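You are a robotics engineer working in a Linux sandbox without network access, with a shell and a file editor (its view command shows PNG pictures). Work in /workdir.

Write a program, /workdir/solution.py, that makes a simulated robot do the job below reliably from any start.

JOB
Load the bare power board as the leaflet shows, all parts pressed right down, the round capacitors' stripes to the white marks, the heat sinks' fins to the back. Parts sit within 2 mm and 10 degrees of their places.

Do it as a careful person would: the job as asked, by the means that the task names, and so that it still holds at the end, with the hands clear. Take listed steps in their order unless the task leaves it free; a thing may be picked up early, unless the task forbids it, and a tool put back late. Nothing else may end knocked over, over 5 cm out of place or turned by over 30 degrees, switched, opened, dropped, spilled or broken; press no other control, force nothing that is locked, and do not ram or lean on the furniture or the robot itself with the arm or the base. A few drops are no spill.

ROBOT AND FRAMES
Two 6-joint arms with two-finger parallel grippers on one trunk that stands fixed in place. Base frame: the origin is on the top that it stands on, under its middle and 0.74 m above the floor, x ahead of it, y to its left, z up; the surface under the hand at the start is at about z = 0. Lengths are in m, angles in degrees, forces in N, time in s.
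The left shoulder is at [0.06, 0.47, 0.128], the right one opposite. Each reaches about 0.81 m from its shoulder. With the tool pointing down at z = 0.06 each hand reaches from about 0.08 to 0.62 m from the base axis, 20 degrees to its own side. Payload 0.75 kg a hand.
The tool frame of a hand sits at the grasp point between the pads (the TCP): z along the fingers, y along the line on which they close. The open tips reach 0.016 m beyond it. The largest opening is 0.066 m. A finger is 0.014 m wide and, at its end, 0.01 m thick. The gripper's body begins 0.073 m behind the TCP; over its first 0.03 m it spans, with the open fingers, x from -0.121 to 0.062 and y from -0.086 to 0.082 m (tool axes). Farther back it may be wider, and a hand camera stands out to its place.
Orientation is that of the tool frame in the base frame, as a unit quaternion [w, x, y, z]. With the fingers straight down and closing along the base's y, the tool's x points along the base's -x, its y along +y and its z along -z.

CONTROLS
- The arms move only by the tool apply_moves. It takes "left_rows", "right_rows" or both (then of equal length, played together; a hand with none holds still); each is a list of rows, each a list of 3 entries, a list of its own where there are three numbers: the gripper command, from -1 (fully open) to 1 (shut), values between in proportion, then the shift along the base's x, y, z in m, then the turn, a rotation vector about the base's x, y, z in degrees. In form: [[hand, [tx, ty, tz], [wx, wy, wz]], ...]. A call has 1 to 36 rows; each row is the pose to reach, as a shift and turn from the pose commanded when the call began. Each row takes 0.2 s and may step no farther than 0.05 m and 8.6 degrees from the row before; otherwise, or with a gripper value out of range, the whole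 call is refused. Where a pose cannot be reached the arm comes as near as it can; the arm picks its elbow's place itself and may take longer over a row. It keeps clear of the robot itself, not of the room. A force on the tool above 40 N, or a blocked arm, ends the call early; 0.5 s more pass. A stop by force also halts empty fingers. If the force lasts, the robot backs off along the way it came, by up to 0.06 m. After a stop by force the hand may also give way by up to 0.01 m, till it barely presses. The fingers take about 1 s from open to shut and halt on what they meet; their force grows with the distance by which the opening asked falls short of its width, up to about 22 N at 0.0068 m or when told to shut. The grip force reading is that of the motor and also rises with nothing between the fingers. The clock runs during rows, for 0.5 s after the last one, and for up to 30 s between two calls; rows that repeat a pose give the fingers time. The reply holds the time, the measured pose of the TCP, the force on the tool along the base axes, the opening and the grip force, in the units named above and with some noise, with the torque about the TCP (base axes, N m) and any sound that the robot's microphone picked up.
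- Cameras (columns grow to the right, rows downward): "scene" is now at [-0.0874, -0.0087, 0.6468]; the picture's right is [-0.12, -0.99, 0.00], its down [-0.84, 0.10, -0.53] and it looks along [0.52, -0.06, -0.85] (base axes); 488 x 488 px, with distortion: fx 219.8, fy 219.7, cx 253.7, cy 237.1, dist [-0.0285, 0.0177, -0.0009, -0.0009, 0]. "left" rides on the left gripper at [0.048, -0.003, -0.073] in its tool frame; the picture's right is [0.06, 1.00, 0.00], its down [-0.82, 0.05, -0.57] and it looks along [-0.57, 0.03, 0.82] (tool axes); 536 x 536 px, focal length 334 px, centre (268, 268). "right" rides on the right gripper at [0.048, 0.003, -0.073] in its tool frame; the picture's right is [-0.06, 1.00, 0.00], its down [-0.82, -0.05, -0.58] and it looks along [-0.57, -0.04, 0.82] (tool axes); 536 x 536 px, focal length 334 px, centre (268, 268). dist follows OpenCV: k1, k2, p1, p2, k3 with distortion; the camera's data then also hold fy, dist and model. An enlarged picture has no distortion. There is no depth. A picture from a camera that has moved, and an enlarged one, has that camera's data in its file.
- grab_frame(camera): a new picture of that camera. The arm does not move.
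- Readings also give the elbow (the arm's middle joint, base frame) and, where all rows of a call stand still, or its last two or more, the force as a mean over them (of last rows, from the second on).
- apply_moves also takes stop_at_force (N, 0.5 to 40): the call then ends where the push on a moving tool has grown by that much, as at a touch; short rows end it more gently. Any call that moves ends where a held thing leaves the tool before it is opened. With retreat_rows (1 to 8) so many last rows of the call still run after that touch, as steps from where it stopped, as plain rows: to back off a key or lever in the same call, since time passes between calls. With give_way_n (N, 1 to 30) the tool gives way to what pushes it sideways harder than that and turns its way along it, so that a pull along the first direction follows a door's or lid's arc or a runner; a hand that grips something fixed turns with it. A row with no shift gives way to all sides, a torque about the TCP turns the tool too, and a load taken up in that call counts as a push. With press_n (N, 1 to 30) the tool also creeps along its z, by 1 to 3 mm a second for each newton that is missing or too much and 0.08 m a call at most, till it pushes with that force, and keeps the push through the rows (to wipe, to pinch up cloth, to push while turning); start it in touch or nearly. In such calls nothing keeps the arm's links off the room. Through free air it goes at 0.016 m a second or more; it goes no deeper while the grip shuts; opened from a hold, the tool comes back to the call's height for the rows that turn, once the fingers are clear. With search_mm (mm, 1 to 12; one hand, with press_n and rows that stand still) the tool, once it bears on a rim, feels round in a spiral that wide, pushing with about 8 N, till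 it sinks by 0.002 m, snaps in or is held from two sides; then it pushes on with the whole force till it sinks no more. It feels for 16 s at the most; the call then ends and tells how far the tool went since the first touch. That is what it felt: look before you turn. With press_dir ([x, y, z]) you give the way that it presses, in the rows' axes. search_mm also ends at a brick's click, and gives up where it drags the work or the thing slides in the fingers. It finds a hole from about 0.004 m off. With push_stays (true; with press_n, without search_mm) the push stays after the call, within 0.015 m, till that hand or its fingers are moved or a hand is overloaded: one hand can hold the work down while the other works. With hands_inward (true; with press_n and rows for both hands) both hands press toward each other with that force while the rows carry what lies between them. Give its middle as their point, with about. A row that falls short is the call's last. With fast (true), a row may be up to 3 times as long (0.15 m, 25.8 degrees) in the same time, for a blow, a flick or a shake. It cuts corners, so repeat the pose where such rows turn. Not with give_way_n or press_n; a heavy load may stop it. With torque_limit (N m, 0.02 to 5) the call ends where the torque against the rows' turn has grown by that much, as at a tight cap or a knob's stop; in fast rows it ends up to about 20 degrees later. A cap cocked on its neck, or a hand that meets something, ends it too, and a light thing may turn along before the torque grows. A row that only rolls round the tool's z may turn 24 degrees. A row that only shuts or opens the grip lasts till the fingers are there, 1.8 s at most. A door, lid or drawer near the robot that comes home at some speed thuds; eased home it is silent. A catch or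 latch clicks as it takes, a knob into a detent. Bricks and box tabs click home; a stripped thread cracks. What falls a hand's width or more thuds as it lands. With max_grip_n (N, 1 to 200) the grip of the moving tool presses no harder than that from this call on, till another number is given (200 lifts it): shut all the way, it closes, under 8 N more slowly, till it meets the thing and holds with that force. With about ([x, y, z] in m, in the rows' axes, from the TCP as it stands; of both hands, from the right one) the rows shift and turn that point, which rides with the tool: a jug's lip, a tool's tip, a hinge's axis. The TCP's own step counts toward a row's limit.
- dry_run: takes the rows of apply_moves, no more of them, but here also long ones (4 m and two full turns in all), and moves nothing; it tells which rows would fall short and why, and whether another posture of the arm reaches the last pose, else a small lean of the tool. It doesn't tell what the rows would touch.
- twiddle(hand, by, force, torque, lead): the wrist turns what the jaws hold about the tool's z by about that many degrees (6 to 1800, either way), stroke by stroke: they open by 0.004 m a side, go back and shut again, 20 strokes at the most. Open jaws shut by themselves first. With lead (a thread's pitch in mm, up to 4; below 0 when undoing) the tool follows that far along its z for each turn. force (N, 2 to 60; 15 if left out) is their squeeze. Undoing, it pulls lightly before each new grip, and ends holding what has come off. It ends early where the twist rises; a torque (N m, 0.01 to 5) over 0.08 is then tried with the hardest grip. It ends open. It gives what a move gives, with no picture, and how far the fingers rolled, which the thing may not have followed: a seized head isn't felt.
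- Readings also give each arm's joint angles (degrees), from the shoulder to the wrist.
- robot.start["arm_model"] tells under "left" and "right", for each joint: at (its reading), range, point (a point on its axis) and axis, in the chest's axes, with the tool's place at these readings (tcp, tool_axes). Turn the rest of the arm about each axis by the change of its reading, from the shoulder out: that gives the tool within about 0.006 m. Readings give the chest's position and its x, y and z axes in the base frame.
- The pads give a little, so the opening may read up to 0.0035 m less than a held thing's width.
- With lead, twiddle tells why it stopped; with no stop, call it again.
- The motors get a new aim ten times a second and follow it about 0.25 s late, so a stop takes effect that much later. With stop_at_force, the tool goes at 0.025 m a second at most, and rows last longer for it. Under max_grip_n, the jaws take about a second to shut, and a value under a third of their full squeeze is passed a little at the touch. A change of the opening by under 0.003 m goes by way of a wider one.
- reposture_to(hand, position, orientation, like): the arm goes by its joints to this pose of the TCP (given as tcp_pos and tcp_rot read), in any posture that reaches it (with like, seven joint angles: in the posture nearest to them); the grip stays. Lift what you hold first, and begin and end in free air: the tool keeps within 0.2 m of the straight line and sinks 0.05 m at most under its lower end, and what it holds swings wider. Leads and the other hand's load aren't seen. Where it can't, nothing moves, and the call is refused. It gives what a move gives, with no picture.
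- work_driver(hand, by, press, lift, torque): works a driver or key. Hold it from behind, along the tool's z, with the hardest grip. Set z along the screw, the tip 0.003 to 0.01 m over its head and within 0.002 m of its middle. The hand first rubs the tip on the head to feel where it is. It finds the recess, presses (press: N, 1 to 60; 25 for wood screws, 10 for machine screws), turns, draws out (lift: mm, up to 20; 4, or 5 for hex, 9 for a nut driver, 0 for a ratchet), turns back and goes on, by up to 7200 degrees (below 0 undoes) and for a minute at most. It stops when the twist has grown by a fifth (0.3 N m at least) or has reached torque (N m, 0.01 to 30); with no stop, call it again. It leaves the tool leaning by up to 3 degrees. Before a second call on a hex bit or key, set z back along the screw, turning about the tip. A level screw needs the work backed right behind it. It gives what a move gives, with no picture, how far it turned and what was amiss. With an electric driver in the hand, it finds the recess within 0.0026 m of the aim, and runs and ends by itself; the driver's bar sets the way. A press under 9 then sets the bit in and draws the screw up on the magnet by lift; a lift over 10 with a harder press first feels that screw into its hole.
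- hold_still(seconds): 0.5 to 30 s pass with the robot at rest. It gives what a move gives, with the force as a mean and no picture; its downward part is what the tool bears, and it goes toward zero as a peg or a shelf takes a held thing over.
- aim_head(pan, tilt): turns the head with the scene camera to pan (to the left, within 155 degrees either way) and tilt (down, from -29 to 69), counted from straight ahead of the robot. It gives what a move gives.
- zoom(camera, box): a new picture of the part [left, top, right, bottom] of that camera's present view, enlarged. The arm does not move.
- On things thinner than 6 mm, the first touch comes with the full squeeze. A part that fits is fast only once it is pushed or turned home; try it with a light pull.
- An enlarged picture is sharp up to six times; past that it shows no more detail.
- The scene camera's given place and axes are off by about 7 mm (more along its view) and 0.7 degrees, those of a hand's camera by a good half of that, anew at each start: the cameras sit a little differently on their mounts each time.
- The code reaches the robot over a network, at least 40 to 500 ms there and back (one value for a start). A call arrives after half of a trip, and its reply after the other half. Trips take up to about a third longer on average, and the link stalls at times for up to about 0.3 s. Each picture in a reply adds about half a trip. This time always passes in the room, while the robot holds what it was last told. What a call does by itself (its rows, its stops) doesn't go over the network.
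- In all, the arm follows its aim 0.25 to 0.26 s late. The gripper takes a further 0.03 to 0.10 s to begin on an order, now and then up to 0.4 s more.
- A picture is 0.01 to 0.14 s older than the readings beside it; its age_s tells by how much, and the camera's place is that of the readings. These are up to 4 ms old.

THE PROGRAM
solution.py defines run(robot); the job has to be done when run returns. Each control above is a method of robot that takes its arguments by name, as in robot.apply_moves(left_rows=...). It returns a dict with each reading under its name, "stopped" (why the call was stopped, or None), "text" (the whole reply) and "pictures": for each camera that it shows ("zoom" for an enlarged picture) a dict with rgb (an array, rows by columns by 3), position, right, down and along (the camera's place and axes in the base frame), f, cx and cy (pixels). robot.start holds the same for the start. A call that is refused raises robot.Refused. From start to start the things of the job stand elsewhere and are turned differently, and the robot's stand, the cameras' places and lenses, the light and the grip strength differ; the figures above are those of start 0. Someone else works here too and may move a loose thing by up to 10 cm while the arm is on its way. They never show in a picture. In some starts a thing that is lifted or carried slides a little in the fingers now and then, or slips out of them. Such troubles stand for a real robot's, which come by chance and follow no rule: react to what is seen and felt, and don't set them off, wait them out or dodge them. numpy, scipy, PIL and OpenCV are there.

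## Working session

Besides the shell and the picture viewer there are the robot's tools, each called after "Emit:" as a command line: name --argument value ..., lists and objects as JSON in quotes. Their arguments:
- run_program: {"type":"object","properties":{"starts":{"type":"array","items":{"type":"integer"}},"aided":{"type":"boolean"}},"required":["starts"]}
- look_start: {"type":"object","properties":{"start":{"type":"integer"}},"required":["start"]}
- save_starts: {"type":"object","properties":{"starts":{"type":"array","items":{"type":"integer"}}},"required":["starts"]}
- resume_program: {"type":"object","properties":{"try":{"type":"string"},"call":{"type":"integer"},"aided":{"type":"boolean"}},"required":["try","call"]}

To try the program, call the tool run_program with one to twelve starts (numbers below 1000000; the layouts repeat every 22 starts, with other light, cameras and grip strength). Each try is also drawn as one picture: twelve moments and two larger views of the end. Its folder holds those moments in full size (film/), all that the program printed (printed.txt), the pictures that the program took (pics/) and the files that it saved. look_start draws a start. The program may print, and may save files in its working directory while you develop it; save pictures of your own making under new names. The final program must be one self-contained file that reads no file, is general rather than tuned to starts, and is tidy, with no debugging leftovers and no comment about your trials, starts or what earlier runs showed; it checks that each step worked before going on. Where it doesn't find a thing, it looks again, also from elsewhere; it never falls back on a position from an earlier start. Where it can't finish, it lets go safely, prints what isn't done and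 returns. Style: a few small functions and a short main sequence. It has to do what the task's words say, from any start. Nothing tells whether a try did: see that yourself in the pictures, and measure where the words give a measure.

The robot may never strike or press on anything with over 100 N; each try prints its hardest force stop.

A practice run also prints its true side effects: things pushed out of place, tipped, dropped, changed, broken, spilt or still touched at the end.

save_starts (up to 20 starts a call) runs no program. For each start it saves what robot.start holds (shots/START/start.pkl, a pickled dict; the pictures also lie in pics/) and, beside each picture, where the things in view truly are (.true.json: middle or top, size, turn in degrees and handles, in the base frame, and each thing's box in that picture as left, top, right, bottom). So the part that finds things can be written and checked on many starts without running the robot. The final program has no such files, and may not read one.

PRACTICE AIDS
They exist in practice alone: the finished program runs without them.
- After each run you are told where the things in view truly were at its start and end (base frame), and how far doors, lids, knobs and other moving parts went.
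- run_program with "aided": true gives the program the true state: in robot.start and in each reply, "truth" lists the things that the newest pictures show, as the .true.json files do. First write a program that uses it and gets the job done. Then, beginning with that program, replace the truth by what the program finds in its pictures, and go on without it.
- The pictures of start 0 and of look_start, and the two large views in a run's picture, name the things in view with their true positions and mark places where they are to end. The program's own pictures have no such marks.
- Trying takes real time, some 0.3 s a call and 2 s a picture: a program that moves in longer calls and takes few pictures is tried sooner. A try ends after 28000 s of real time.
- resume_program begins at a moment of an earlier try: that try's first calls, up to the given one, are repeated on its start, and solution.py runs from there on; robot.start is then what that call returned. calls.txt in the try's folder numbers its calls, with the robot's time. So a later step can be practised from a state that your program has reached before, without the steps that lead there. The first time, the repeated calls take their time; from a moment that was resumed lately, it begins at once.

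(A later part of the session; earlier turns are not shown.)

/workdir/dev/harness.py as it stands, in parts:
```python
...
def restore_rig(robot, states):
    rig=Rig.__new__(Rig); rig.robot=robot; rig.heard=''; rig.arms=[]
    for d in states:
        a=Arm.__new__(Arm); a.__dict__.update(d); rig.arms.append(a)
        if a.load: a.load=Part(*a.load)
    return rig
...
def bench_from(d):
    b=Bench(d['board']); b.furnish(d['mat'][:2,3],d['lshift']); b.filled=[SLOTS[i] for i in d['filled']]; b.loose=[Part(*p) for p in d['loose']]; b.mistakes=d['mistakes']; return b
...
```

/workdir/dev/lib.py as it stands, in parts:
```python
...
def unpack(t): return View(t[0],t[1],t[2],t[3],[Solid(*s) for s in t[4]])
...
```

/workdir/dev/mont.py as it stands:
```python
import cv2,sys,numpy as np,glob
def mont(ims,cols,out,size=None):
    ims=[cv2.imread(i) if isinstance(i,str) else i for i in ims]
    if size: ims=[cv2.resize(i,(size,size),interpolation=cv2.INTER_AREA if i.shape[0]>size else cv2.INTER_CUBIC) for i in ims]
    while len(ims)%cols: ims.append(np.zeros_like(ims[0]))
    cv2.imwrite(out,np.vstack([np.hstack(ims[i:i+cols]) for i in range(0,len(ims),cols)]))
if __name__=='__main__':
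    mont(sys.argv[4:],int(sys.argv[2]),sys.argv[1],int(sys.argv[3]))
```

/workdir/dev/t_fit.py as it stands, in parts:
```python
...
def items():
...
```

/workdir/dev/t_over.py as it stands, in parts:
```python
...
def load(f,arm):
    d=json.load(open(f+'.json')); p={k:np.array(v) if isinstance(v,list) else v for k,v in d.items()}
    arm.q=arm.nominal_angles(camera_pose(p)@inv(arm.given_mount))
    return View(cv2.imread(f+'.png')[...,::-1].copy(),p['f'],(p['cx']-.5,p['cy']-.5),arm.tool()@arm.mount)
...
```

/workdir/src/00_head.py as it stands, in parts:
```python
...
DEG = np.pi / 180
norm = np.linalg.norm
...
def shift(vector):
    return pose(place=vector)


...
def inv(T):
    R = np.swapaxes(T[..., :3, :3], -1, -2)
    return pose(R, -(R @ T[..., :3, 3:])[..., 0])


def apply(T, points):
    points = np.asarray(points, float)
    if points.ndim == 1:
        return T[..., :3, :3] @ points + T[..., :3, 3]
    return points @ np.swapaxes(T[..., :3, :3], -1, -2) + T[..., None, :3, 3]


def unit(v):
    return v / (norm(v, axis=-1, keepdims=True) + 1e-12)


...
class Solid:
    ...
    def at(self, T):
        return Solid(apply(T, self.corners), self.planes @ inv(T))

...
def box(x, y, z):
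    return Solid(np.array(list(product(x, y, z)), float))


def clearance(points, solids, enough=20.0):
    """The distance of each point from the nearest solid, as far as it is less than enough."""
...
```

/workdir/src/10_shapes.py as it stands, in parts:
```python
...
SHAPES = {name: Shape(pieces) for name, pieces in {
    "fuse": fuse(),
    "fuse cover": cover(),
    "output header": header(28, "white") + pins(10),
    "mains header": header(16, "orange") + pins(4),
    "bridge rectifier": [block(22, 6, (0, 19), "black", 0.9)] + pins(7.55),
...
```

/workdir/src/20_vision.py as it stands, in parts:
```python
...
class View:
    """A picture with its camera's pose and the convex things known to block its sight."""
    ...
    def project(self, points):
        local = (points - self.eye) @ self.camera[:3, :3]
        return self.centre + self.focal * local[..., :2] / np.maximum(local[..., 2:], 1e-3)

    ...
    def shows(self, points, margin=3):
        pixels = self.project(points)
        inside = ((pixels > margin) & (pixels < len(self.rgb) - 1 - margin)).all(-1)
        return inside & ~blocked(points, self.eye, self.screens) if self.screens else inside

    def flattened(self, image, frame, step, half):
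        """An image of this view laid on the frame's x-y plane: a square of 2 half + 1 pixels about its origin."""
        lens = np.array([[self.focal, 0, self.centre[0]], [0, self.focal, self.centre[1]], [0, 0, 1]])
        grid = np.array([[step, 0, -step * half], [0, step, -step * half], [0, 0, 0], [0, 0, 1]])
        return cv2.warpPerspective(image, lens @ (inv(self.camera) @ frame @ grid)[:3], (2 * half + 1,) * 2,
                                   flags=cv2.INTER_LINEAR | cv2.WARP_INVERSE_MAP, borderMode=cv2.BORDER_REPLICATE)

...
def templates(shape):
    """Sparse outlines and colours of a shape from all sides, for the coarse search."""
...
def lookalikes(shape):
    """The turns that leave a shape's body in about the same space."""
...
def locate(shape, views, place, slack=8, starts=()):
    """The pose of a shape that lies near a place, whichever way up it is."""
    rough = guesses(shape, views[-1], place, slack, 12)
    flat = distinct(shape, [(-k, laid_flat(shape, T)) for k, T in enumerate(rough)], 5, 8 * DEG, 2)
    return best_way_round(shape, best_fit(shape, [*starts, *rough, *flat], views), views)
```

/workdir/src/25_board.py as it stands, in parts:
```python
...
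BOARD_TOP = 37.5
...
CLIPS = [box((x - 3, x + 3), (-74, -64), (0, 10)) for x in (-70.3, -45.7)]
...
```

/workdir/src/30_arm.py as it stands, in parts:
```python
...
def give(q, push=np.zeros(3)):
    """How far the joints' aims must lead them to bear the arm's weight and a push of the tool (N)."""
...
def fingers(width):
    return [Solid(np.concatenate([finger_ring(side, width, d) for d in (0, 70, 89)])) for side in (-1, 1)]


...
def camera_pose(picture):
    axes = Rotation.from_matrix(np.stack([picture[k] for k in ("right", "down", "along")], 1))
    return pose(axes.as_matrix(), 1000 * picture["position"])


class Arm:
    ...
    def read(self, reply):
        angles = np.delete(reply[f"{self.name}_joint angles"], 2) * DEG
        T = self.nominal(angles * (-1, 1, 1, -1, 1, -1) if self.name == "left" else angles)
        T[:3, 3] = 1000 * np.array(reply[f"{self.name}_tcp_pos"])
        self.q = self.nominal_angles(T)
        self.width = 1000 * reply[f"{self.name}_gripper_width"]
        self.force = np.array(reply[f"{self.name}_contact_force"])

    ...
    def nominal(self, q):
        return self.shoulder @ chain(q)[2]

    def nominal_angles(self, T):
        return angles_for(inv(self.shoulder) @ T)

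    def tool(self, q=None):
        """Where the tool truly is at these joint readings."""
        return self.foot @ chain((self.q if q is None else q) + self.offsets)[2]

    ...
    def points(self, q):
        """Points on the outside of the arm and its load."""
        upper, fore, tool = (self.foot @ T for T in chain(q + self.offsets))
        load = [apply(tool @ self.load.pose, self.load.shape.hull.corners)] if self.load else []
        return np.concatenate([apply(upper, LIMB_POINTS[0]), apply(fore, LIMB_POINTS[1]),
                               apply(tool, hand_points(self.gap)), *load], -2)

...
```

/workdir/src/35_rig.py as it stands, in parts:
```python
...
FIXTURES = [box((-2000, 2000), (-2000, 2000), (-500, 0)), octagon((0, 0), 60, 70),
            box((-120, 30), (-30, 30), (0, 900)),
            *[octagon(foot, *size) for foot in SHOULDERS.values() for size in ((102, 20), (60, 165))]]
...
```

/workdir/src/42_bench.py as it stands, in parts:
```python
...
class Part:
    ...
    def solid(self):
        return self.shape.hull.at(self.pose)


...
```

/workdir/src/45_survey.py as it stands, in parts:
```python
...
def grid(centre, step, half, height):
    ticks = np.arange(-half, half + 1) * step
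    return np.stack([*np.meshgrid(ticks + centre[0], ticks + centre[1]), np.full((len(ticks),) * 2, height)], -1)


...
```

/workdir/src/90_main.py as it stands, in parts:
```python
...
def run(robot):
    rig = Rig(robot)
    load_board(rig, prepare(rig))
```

```bash
cd /workdir/runs; sed -n '108,116p' 014_start12/calls.txt | cut -c1-400; python3 - <<'E'
import pickle,numpy as np
np.set_printoptions(precision=1,suppress=True,linewidth=170)
for n in (110,111,112,113,115,119):
    d,st=pickle.load(open(f'014_start12/ck/{n}.pkl','rb'))
    print(n,[ (np.degrees(a['q']), a['aim'][:3,3]) for a in st][0], st[1]['aim'][:3,3])
print([(n,T[:3,3]) for n,T in d['loose'] if n in('heat sink','fuse')])
E
```

```text
108 319.4 s apply_moves
109 319.7 s grab_frame
110 319.9 s zoom
111 331.4 s apply_moves
112 333.0 s apply_moves
113 334.6 s apply_moves
114 336.1 s apply_moves
115 341.9 s apply_moves
116 343.4 s apply_moves
110 (array([-36. ,  -6.3, 123.6,   0.2, 106.1, -42. ]), array([188.5, 377.2, 155.3])) [ 431.3 -105.5  218.1]
111 (array([-20.6, -10.1, 136.4,  11.1,  95.1, -30.6]), array([169.1, 503.2,  95.1])) [ 431.3 -105.5  218.1]
112 (array([-20.3, -10.2, 136.4,  11.1,  95.3, -30.4]), array([169.1, 503.2,  95.1])) [ 431.3 -105.5  218.1]
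113 (array([-20.5, -10.5, 136.5,  10.9,  95.2, -30.6]), array([169.1, 503.2,  95.1])) [ 431.3 -105.5  218.1]
115 (array([-35.6,  -3. , 116.5,  -7.9,  94.4, -34.8]), array([215.6, 351.5, 123. ])) [ 431.3 -105.5  218.1]
119 (array([-60.5,  10.9, 112.1, -38.4,  83.8, -46.1]), array([ 85.1, 183.3,  90.4])) [ 431.3 -105.5  218.1]
[('fuse', array([ 48.2, 192. ,   4.5])), ('heat sink', array([449.7, 431.4,  15.3])), ('heat sink', array([139.4, 551.5,   7.8])), ('heat sink', array([-142.1,  434.7,   37.2]))]
```

```bash
cd /workdir/runs/014_start0; ls pics | grep -E "^(35[0-9]|36[0-9]|38[0-4])" | grep png | tr '\n' ' '; python3 ../../dev/mont.py /tmp/m.png 3 620 pics/352_right.png pics/353_zoom.png pics/362_zoom.png pics/380_zoom.png pics/383_right.png pics/394_zoom.png
```

```text
350_left.png 351_zoom.png 352_zoom.png 353_zoom.png 354_zoom.png 355_zoom.png 358_left.png 359_zoom.png 360_zoom.png 361_zoom.png 362_zoom.png 363_zoom.png 364_zoom.png 365_zoom.png 366_zoom.png 367_zoom.png 368_zoom.png 380_zoom.png 382_zoom.png 383_zoom.png 384_zoom.png [ WARN:0@0.011] global loadsave.cpp:275 findDecoder imread_('pics/352_right.png'): can't open/read file: check file path/integrity
[ WARN:0@0.037] global loadsave.cpp:275 findDecoder imread_('pics/383_right.png'): can't open/read file: check file path/integrity
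Traceback (most recent call last):
  File "/workdir/runs/014_start0/../../dev/mont.py", line 8, in <module>
    mont(sys.argv[4:],int(sys.argv[2]),sys.argv[1],int(sys.argv[3]))
    ~~~~^^^^^^^^^^^^^^^^^^^^^^^^^^^^^^^^^^^^^^^^^^^^^^^^^^^^^^^^^^^^
  File "/workdir/runs/014_start0/../../dev/mont.py", line 4, in mont
    if size: ims=[cv2.resize(i,(size,size),interpolation=cv2.INTER_AREA if i.shape[0]>size else cv2.INTER_CUBIC) for i in ims]
                                                                           ^^^^^^^
AttributeError: 'NoneType' object has no attribute 'shape'
```

View /tmp/m.png

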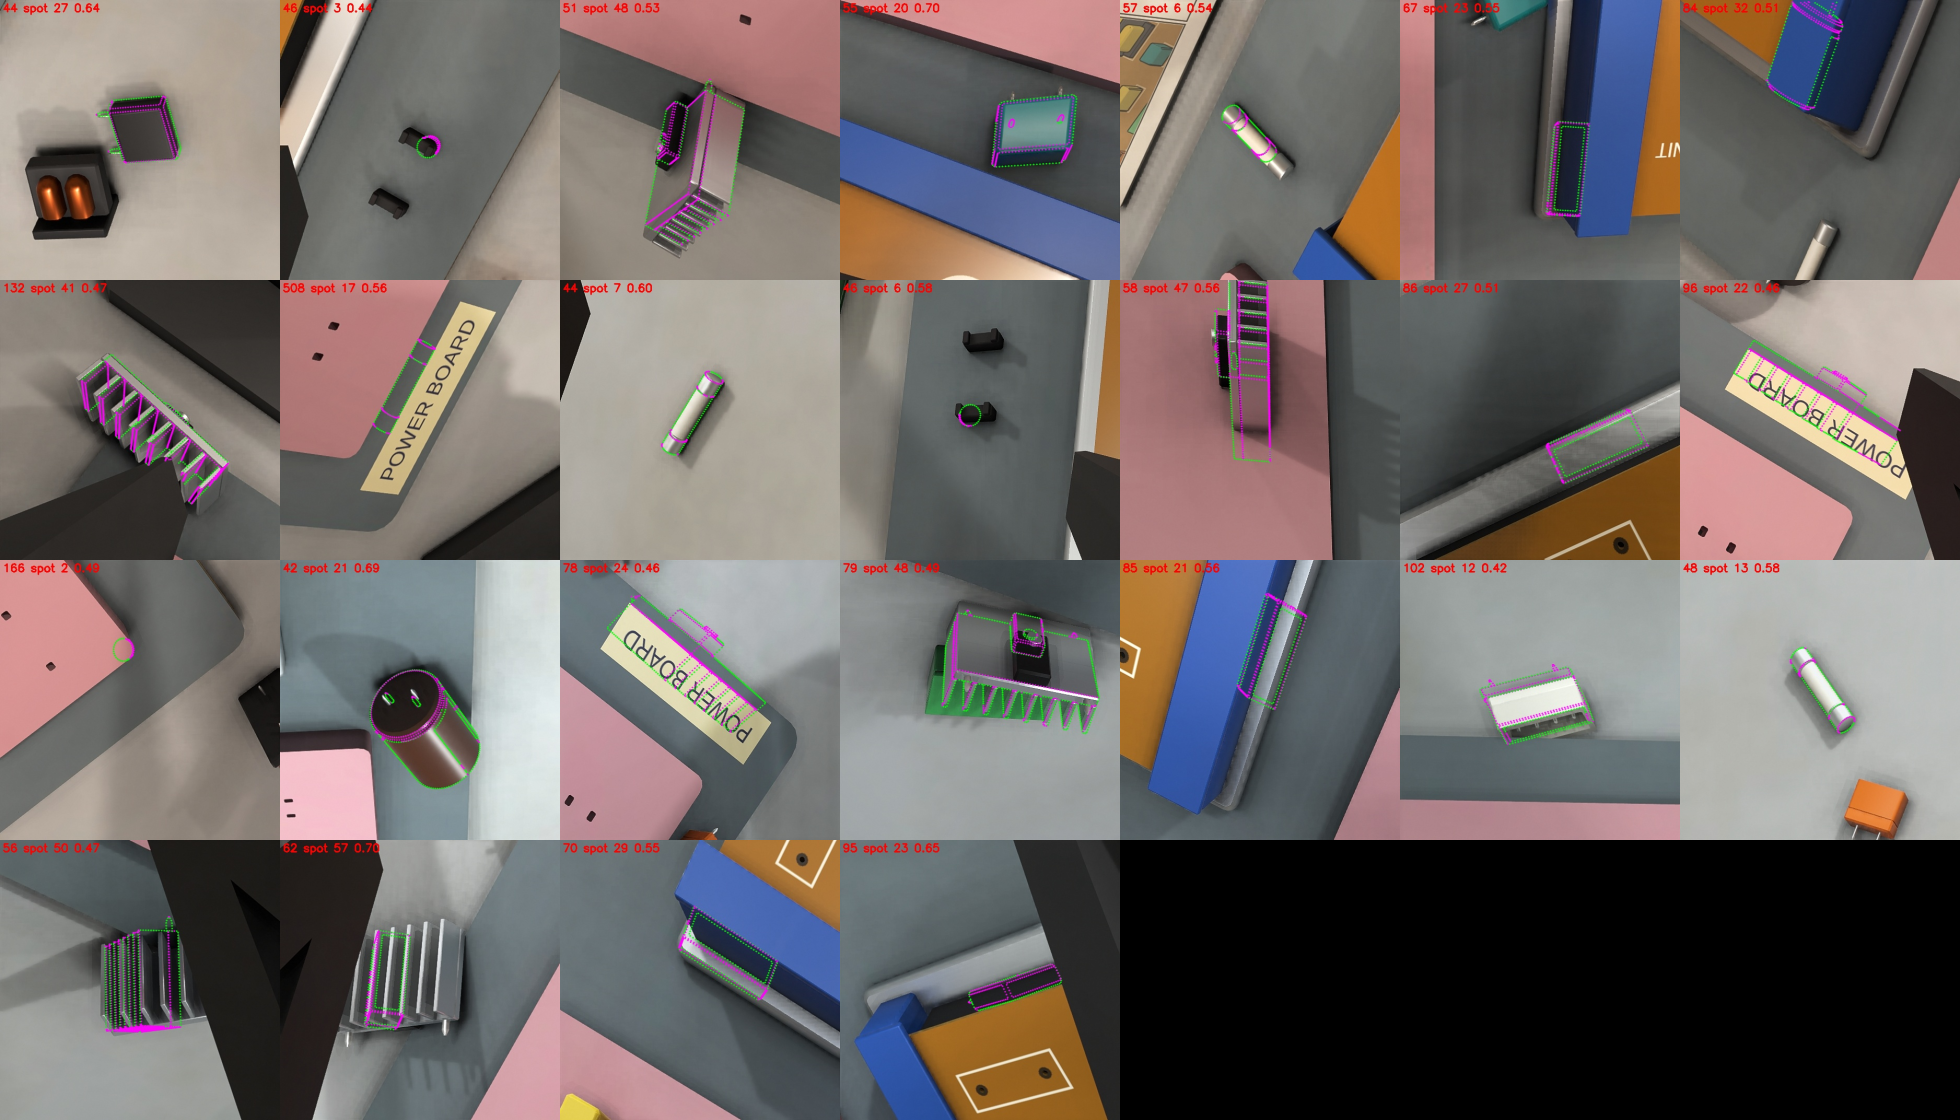

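```bash
cd /workdir/runs/014_start0; python3 ../../dev/mont.py /tmp/m.png 3 600 $(ls dbg/*inspect.jpg | sed -n '2p;3p;4p;5p;7p') $(ls dbg/*examine.jpg | head -1)
```

```text
(no output)
```

View /tmp/m.png

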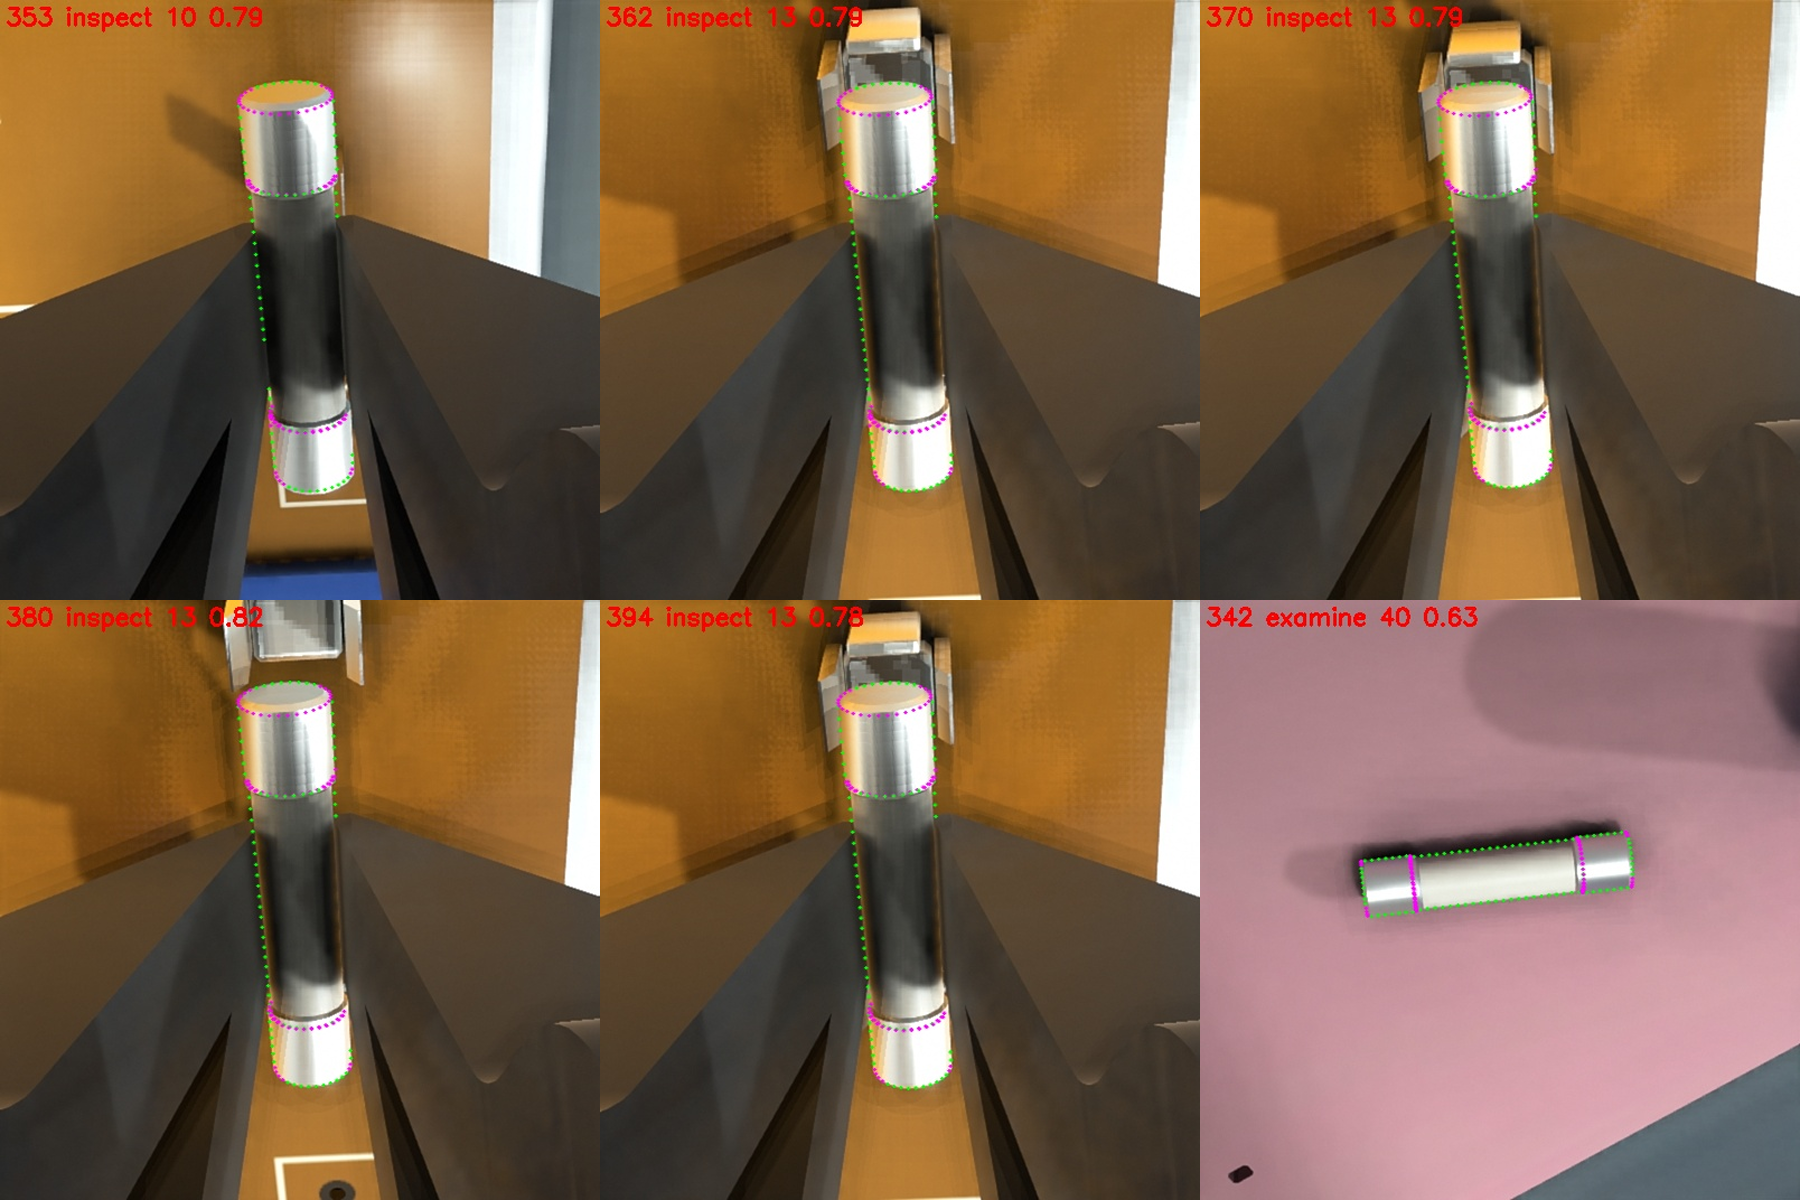

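```bash
cd /workdir/dev; grep "was stopped" ../runs/014_start3/printed.txt; sed -n '409,414p' ../runs/014_start3/calls.txt; python3 - <<'E'
from lib import *
exec(open('harness.py').read())
for n in (110,111,115,119,123):
    d,st=pickle.load(open(f'../runs/014_start12/ck/{n}.pkl','rb'))
    class R: start={}; Refused=None
    rig=restore_rig(R,st); a=rig.arms[0]
    P=a.points(a.q); c=clearance(P,FIXTURES[3:5],200); k=c.argmin()
    aimq=a.nominal_angles(a.aim)
    print(n,(a.q/DEG).round(1),'aim',((aimq-give(aimq))/DEG).round(1),'clear',c.min(),P[k].round(),k,len(P),'tool',a.tool()[:3,3].round(), 'wrist',(a.nominal(a.q)@[0,0,-200,1])[:3].round(), norm((a.nominal(a.q)@[0,0,-200,1])[:3]-a.shoulder[:3,3]))
E
python3 - <<'E'
import pickle
d=pickle.load(open('/workdir/shots/0/start.pkl','rb'))
for j in d['arm_model']['left']['joints'] if 'joints' in d['arm_model']['left'] else d['arm_model']['left'].items(): print(j)
E
```

```text
a move was stopped (stopped in row 1 (right hand): the force on the tool passed its limit at 40 N (the readings are from after the stop); the commanded pose is now the measured one)
409 1326.2 s zoom
410 1327.5 s apply_moves
411 1327.9 s zoom
412 1329.2 s apply_moves
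413 1331.1 s apply_moves
414 1334.0 s apply_moves
110 [-36.   -6.3 123.6   0.2 106.1 -42. ] aim [-36.3  -7.  123.2   0.2 105.8 -42.3] clear 57.324917 [174. 418. 165.] 115 265 tool [188. 383. 155.] wrist [297. 298. 296.] 337.32989683022686
111 [-20.6 -10.1 136.4  11.1  95.1 -30.6] aim [-12.8 -12.8 143.   16.2  89.7 -24.8] clear 39.581573 [160. 437. 204.] 237 265 tool [185. 468. 115.] wrist [292. 383. 257.] 278.9972207714689
115 [-35.6  -3.  116.5  -7.9  94.4 -34.8] aim [-31.4  -7.2 124.7  -5.8  90.9 -29.5] clear 91.55151 [ -3. 459. 257.] 0 265 tool [228. 320. 139.] wrist [319. 284. 311.] 367.5968891141475
119 [-60.5  10.9 112.1 -38.4  83.8 -46.1] aim [-59.6   7.3 122.3 -38.5  79.6 -41. ] clear 77.297516 [148. 405. 242.] 15 265 tool [101. 153. 107.] wrist [241. 151. 248.] 385.76551967615995
123 [-20.7   7.7 113.3  10.9 100.1 -29.7] aim [-15.5   5.1 120.5  14.5  95.1 -25.6] clear 82.51872 [131. 393. 248.] 10 265 tool [286. 428. 121.] wrist [393. 344. 263.] 380.8066100757171
('at', [54.55, 31.16, 0.0, 45.03, 0.1, 104.84, 54.28])
('range', [[-175.0, 175.0], [-104.0, 70.0], [0.0, 0.0], [2.0, 178.0], [-175.0, 175.0], [-105.0, 126.0], [-175.0, 175.0]])
('point', [[0.06, 0.47, -0.048], [0.06, 0.47, 0.0], [0.06, 0.47, 0.0], [0.1796, 0.3021, 0.226], [0.2922, 0.1438, 0.2737], [0.3486, 0.0647, 0.2976], [0.3473, 0.0662, 0.1928]])
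('axis', [[0.0, 0.0, -1.0], [0.8146, 0.58, 0.0], [0.0, 0.0, 0.0], [0.8146, 0.58, 0.0], [-0.5633, 0.7911, -0.2387], [0.8148, 0.5797, -0.0016], [0.0118, -0.0137, 0.9998]])
('slides', [False, False, False, False, False, False, False])
('tcp', [0.3463, 0.0675, 0.0978])
('tool_axes', [[-0.9999, 0.0042, 0.0111], [0.0043, 0.9999, 0.0137], [-0.011, 0.0137, -0.9998]])
```

View /workdir/runs/014_start3/film.png

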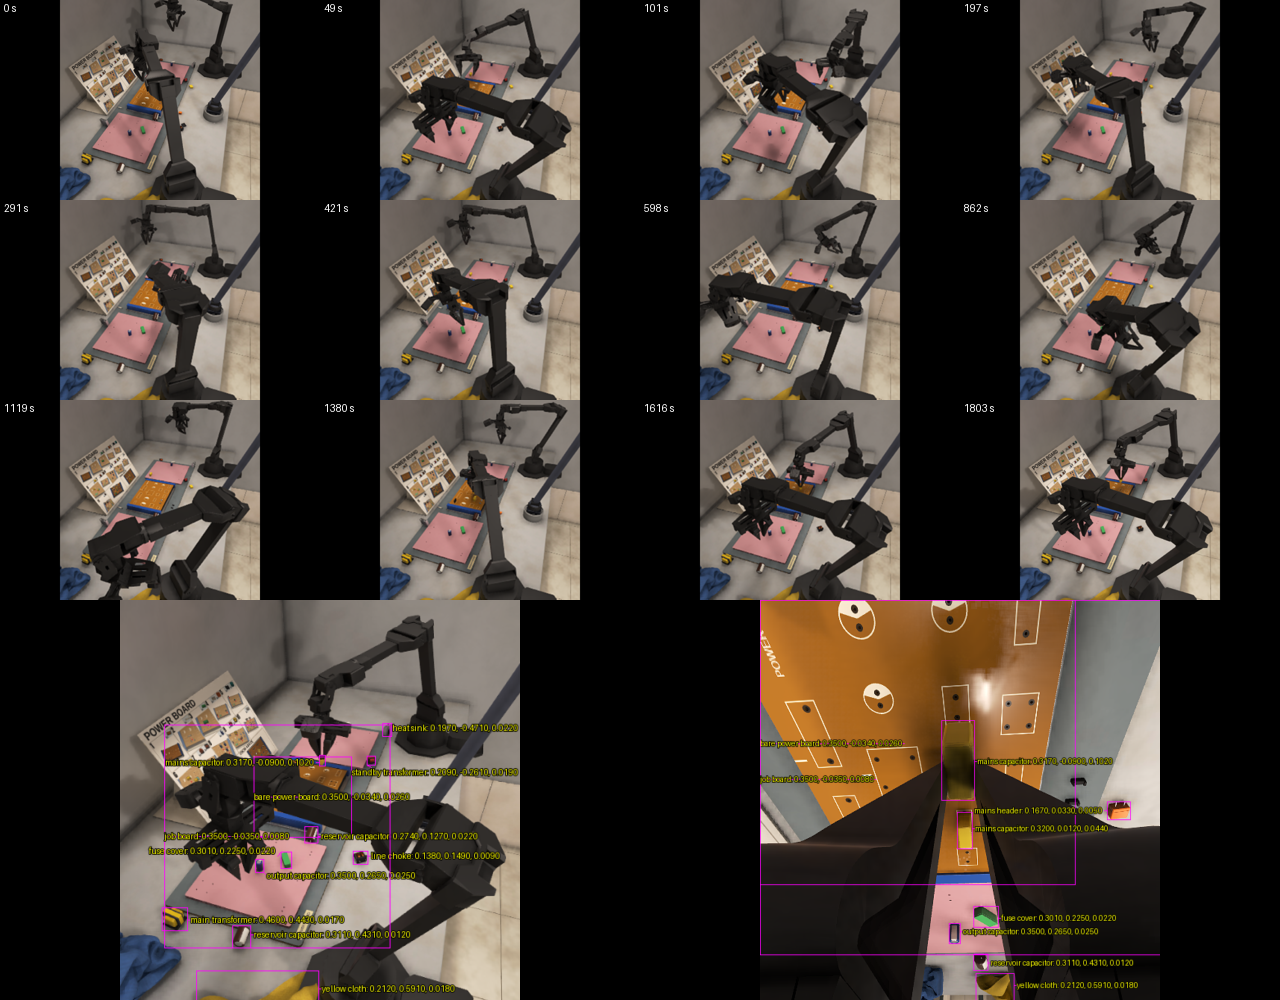

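```bash
cd /workdir/dev; cat >> lib.py <<'E'
def load_dbg(f):
    name,T0,T1,t=pickle.load(open(f,'rb'))
    v=unpack((cv2.imdecode(t[0],1),)+tuple(t[1:])); return name,T0,T1,v
E
cat > t_prof.py <<'E'
from lib import *
import cProfile,pstats
fs=sorted(glob.glob('../runs/014_start3/dbg/*spot.pkl'))[:3]
for s in SHAPES.values():
    t=time.process_time(); templates(s); lookalikes(s); print('%.1f'%(time.process_time()-t),len(s.edges),len(s.faces),sum(len(x.planes) for x in s.solids),len(lookalikes(s)),end=' | ')
def go():
    for f in fs:
        name,T0,T1,v=load_dbg(f)
        for n in ('fuse','output header','heat sink','bridge rectifier','reservoir capacitor','line choke'):
            t=time.process_time(); fit=locate(SHAPES[n],[v],apply(T1,SHAPES[name].middle),14); print(n,'%.2f'%(time.process_time()-t),end=' ')
        print()
cProfile.run('go()','/tmp/prof'); pstats.Stats('/tmp/prof').sort_stats('cumtime').print_stats(22)
E
python3 t_prof.py | cut -c1-160
```

```text
0.2 768 162 54 1 | 0.2 702 624 32 4 | 0.4 1028 393 94 4 | 0.3 792 256 94 12 | 0.2 576 313 62 4 | 0.2 624 445 62 12 | 0.2 648 468 62 4 | 0.7 1576 557 234 4 | 1.3
fuse 0.64 output header 0.78 heat sink 1.28 bridge rectifier 0.68 reservoir capacitor 1.74 line choke 1.11 
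fuse 0.70 output header 0.77 heat sink 1.25 bridge rectifier 0.70 reservoir capacitor 1.63 line choke 1.28 
Mon Dec 21 14:04:15 2026    /tmp/prof

         2175966 function calls in 19.132 seconds

   Ordered by: cumulative time
   List reduced from 228 to 22 due to restriction <22>

   ncalls  tottime  percall  cumtime  percall filename:lineno(function)
        1    0.000    0.000   19.133   19.133 {built-in method builtins.exec}
        1    0.000    0.000   19.133   19.133 <string>:1(<module>)
        1    0.001    0.001   19.133   19.133 /workdir/dev/t_prof.py:6(go)
       18    0.006    0.000   19.125    1.063 /workdir/src/20_vision.py:324(locate)
       36    0.003    0.000   13.063    0.363 /workdir/src/20_vision.py:306(best_fit)
      435    0.165    0.000   10.293    0.024 /workdir/src/20_vision.py:151(refine)
       18    2.983    0.166    6.014    0.334 /workdir/src/20_vision.py:241(guesses)
     1869    0.067    0.000    5.325    0.003 /workdir/src/20_vision.py:140(shown_edges)
       18    0.000    0.000    4.682    0.260 /workdir/src/20_vision.py:311(best_way_round)
     4608    2.443    0.001    4.417    0.001 /workdir/src/00_head.py:138(blocked)
     1869    0.433    0.000    3.928    0.002 /workdir/src/10_shapes.py:153(edges_from)
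       54    0.001    0.000    2.767    0.051 {built-in method builtins.max}
      471    0.002    0.000    2.766    0.006 /workdir/src/20_vision.py:308(<genexpr>)
      435    0.008    0.000    2.763    0.006 /workdir/src/20_vision.py:195(judge)
     3303    0.010    0.000    2.007    0.001 /workdir/src/10_shapes.py:167(signal)
     3303    0.502    0.000    1.997    0.001 /workdir/src/20_vision.py:94(contrast)
    76650    1.877    0.000    1.877    0.000 {method 'reduce' of 'numpy.ufunc' objects}
     9216    1.695    0.000    1.695    0.000 {method 'reduceat' of 'numpy.ufunc' objects}
      435    0.008    0.000    1.675    0.004 /workdir/src/20_vision.py:174(edge_merit)
     9045    0.016    0.000    1.538    0.000 {method 'sum' of 'numpy.ndarray' objects}
     3303    0.879    0.000    1.478    0.000 /workdir/src/20_vision.py:106(probe)
```

```bash
cd /workdir/dev; python3 - <<'E'
from lib import *
exec(open('harness.py').read())
ims=[]
for run,ck in (('014_start3',275),('014_start6',286)):
    d,st=pickle.load(open(f'../runs/{run}/ck/{ck}.pkl','rb'))
    class R: start={}; Refused=None
    rig=restore_rig(R,st); b=bench_from(d)
    fs=[f for f in sorted(glob.glob(f'../runs/{run}/pics/*.json')) if 'zoom' not in f and 'scene' not in f][2:26]
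    V=[]
    for f in fs:
        j=json.load(open(f)); arm=rig.arms['right' in f]
        given=camera_pose({k:np.array(v) for k,v in j.items()})
        q=arm.nominal_angles(given@inv(arm.given_mount))
        V.append(View(cv2.imread(f[:-4]+'png'),j['f'],(267.5,267.5),arm.tool(q)@arm.mount,[s.at(arm.tool(q)) for s in fingers(66)]))
    for h in (10,):
        fr=b.board@shift((0,0,h-BOARD_TOP))
        pts=apply(fr,grid((0,0),0.5,400,0).reshape(-1,3))
        acc=np.zeros((len(pts),3),np.uint8); best=np.full(len(pts),-1.)
        for v in V:
            ok=np.concatenate([v.shows(p) for p in np.array_split(pts,20)])
            rel=apply(inv(b.board),pts); e=apply(inv(b.board),v.eye)
            steep=-unit(pts-v.eye)[:,2]*ok
            im=v.flattened(v.rgb,fr,0.5,400).reshape(-1,3)
            m=steep>best; acc[m]=im[m]; best[m]=steep[m]
        im=acc.reshape(801,801,3)[::-1].copy()
        for x in range(-200,201,20):
            cv2.line(im,(400+2*x,390),(400+2*x,410),(0,0,255)); cv2.line(im,(390,400+2*x),(410,400+2*x),(0,0,255))
        cv2.rectangle(im,(400-2*157,400-2*108),(400+2*153,400+2*108),(0,255,0))
        ims.append(im[100:700])
cv2.imwrite('/tmp/m.png',np.hstack(ims))
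E
```

```text
(no output)
```

View /tmp/m.png

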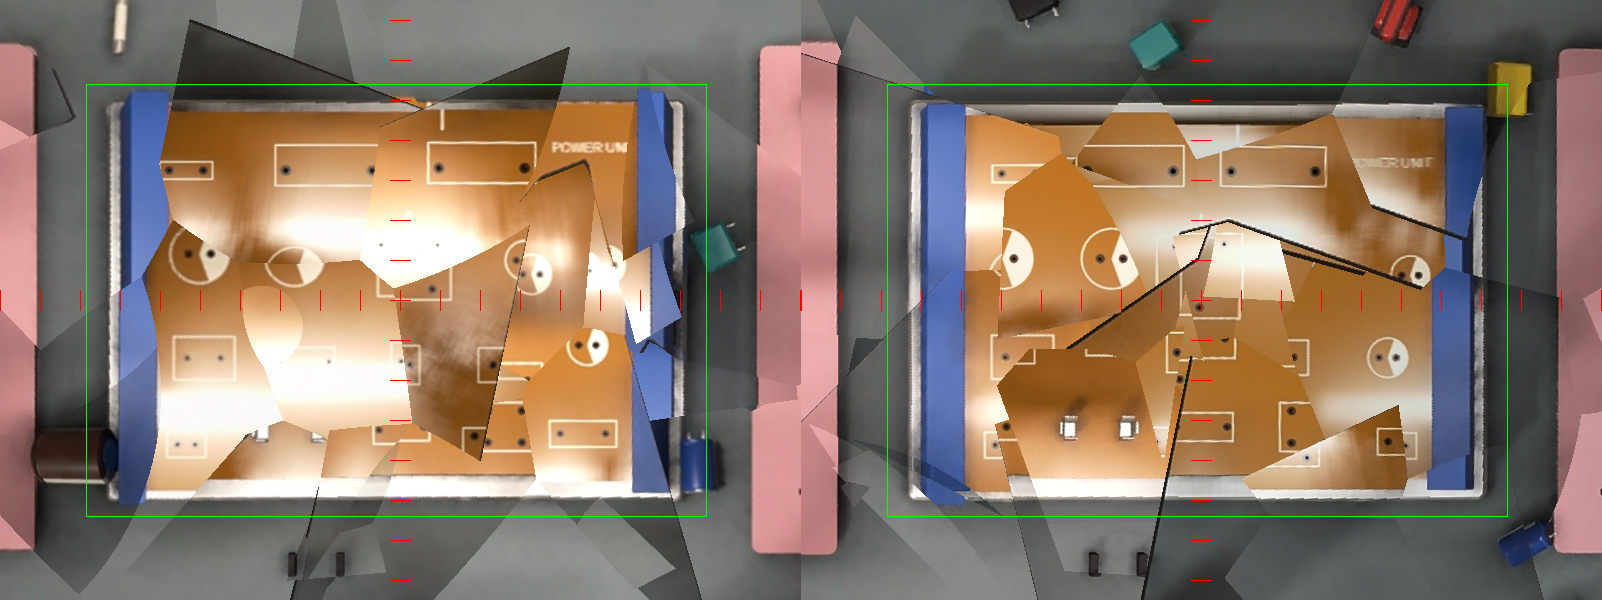

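```bash
cd /workdir/dev; cat >> lib.py <<'E'
def frames_of(run,rig,lo=2,hi=26):
    fs=[f for f in sorted(glob.glob(f'/workdir/runs/{run}/pics/*.json')) if 'zoom' not in f and 'scene' not in f][lo:hi]
    V=[]
    for f in fs:
        j=json.load(open(f)); arm=rig.arms['right' in f]
        given=camera_pose({k:np.array(v) for k,v in j.items()})
        q=arm.nominal_angles(given@inv(arm.given_mount))
        V.append(View(cv2.imread(f[:-4]+'png')[...,::-1].copy(),j['f'],(267.5,267.5),arm.tool(q)@arm.mount,[s.at(arm.tool(q)) for s in fingers(66)]))
    return V
def state_of(run,ck=None):
    ck=ck or min(int(os.path.basename(f)[:-4]) for f in glob.glob(f'/workdir/runs/{run}/ck/*.pkl'))
    d,st=pickle.load(open(f'/workdir/runs/{run}/ck/{ck}.pkl','rb'))
    class R: start={}; Refused=None
    return restore_rig(R,st),bench_from(d)
_r=globals().pop('run',None); exec(open('/workdir/dev/harness.py').read()); run=_r
def wire(im,view,solid,col=(0,255,0)):
    from scipy.spatial import ConvexHull
    h=ConvexHull(solid.corners)
    for f,nb in enumerate(h.neighbors):
        for c,o in enumerate(nb):
            if o>f and h.equations[f,:3]@h.equations[o,:3]<.999:
                a,b=view.project(solid.corners[np.delete(h.simplices[f],c)]); cv2.line(im,tuple((a*16).astype(int)),tuple((b*16).astype(int)),col,1,cv2.LINE_AA,4)
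E
python3 - <<'E'
from lib import *
rig,b=state_of('014_start3'); V=frames_of('014_start3',rig)
H=[box((-146,143),(-99,99),(-30.5,-26)),box((-140,-120),(-95,95),(-26,4)),box((116,136),(-95,95),(-26,4))]
ims=[]
for v in [V[i] for i in (2,4,6,9,11,13)]:
    v2=View(cv2.resize(v.rgb,None,fx=1.25,fy=1.25),v.focal*1.25,(v.centre+.5)*1.25-.5,v.camera)
    im=v2.rgb[...,::-1].copy()
    for s in H+CLIPS: wire(im,v2,s.at(b.board))
    ims.append(im)
cv2.imwrite('/tmp/m.png',np.vstack([np.hstack(ims[:3]),np.hstack(ims[3:])]))
E
```

```text
(no output)
```

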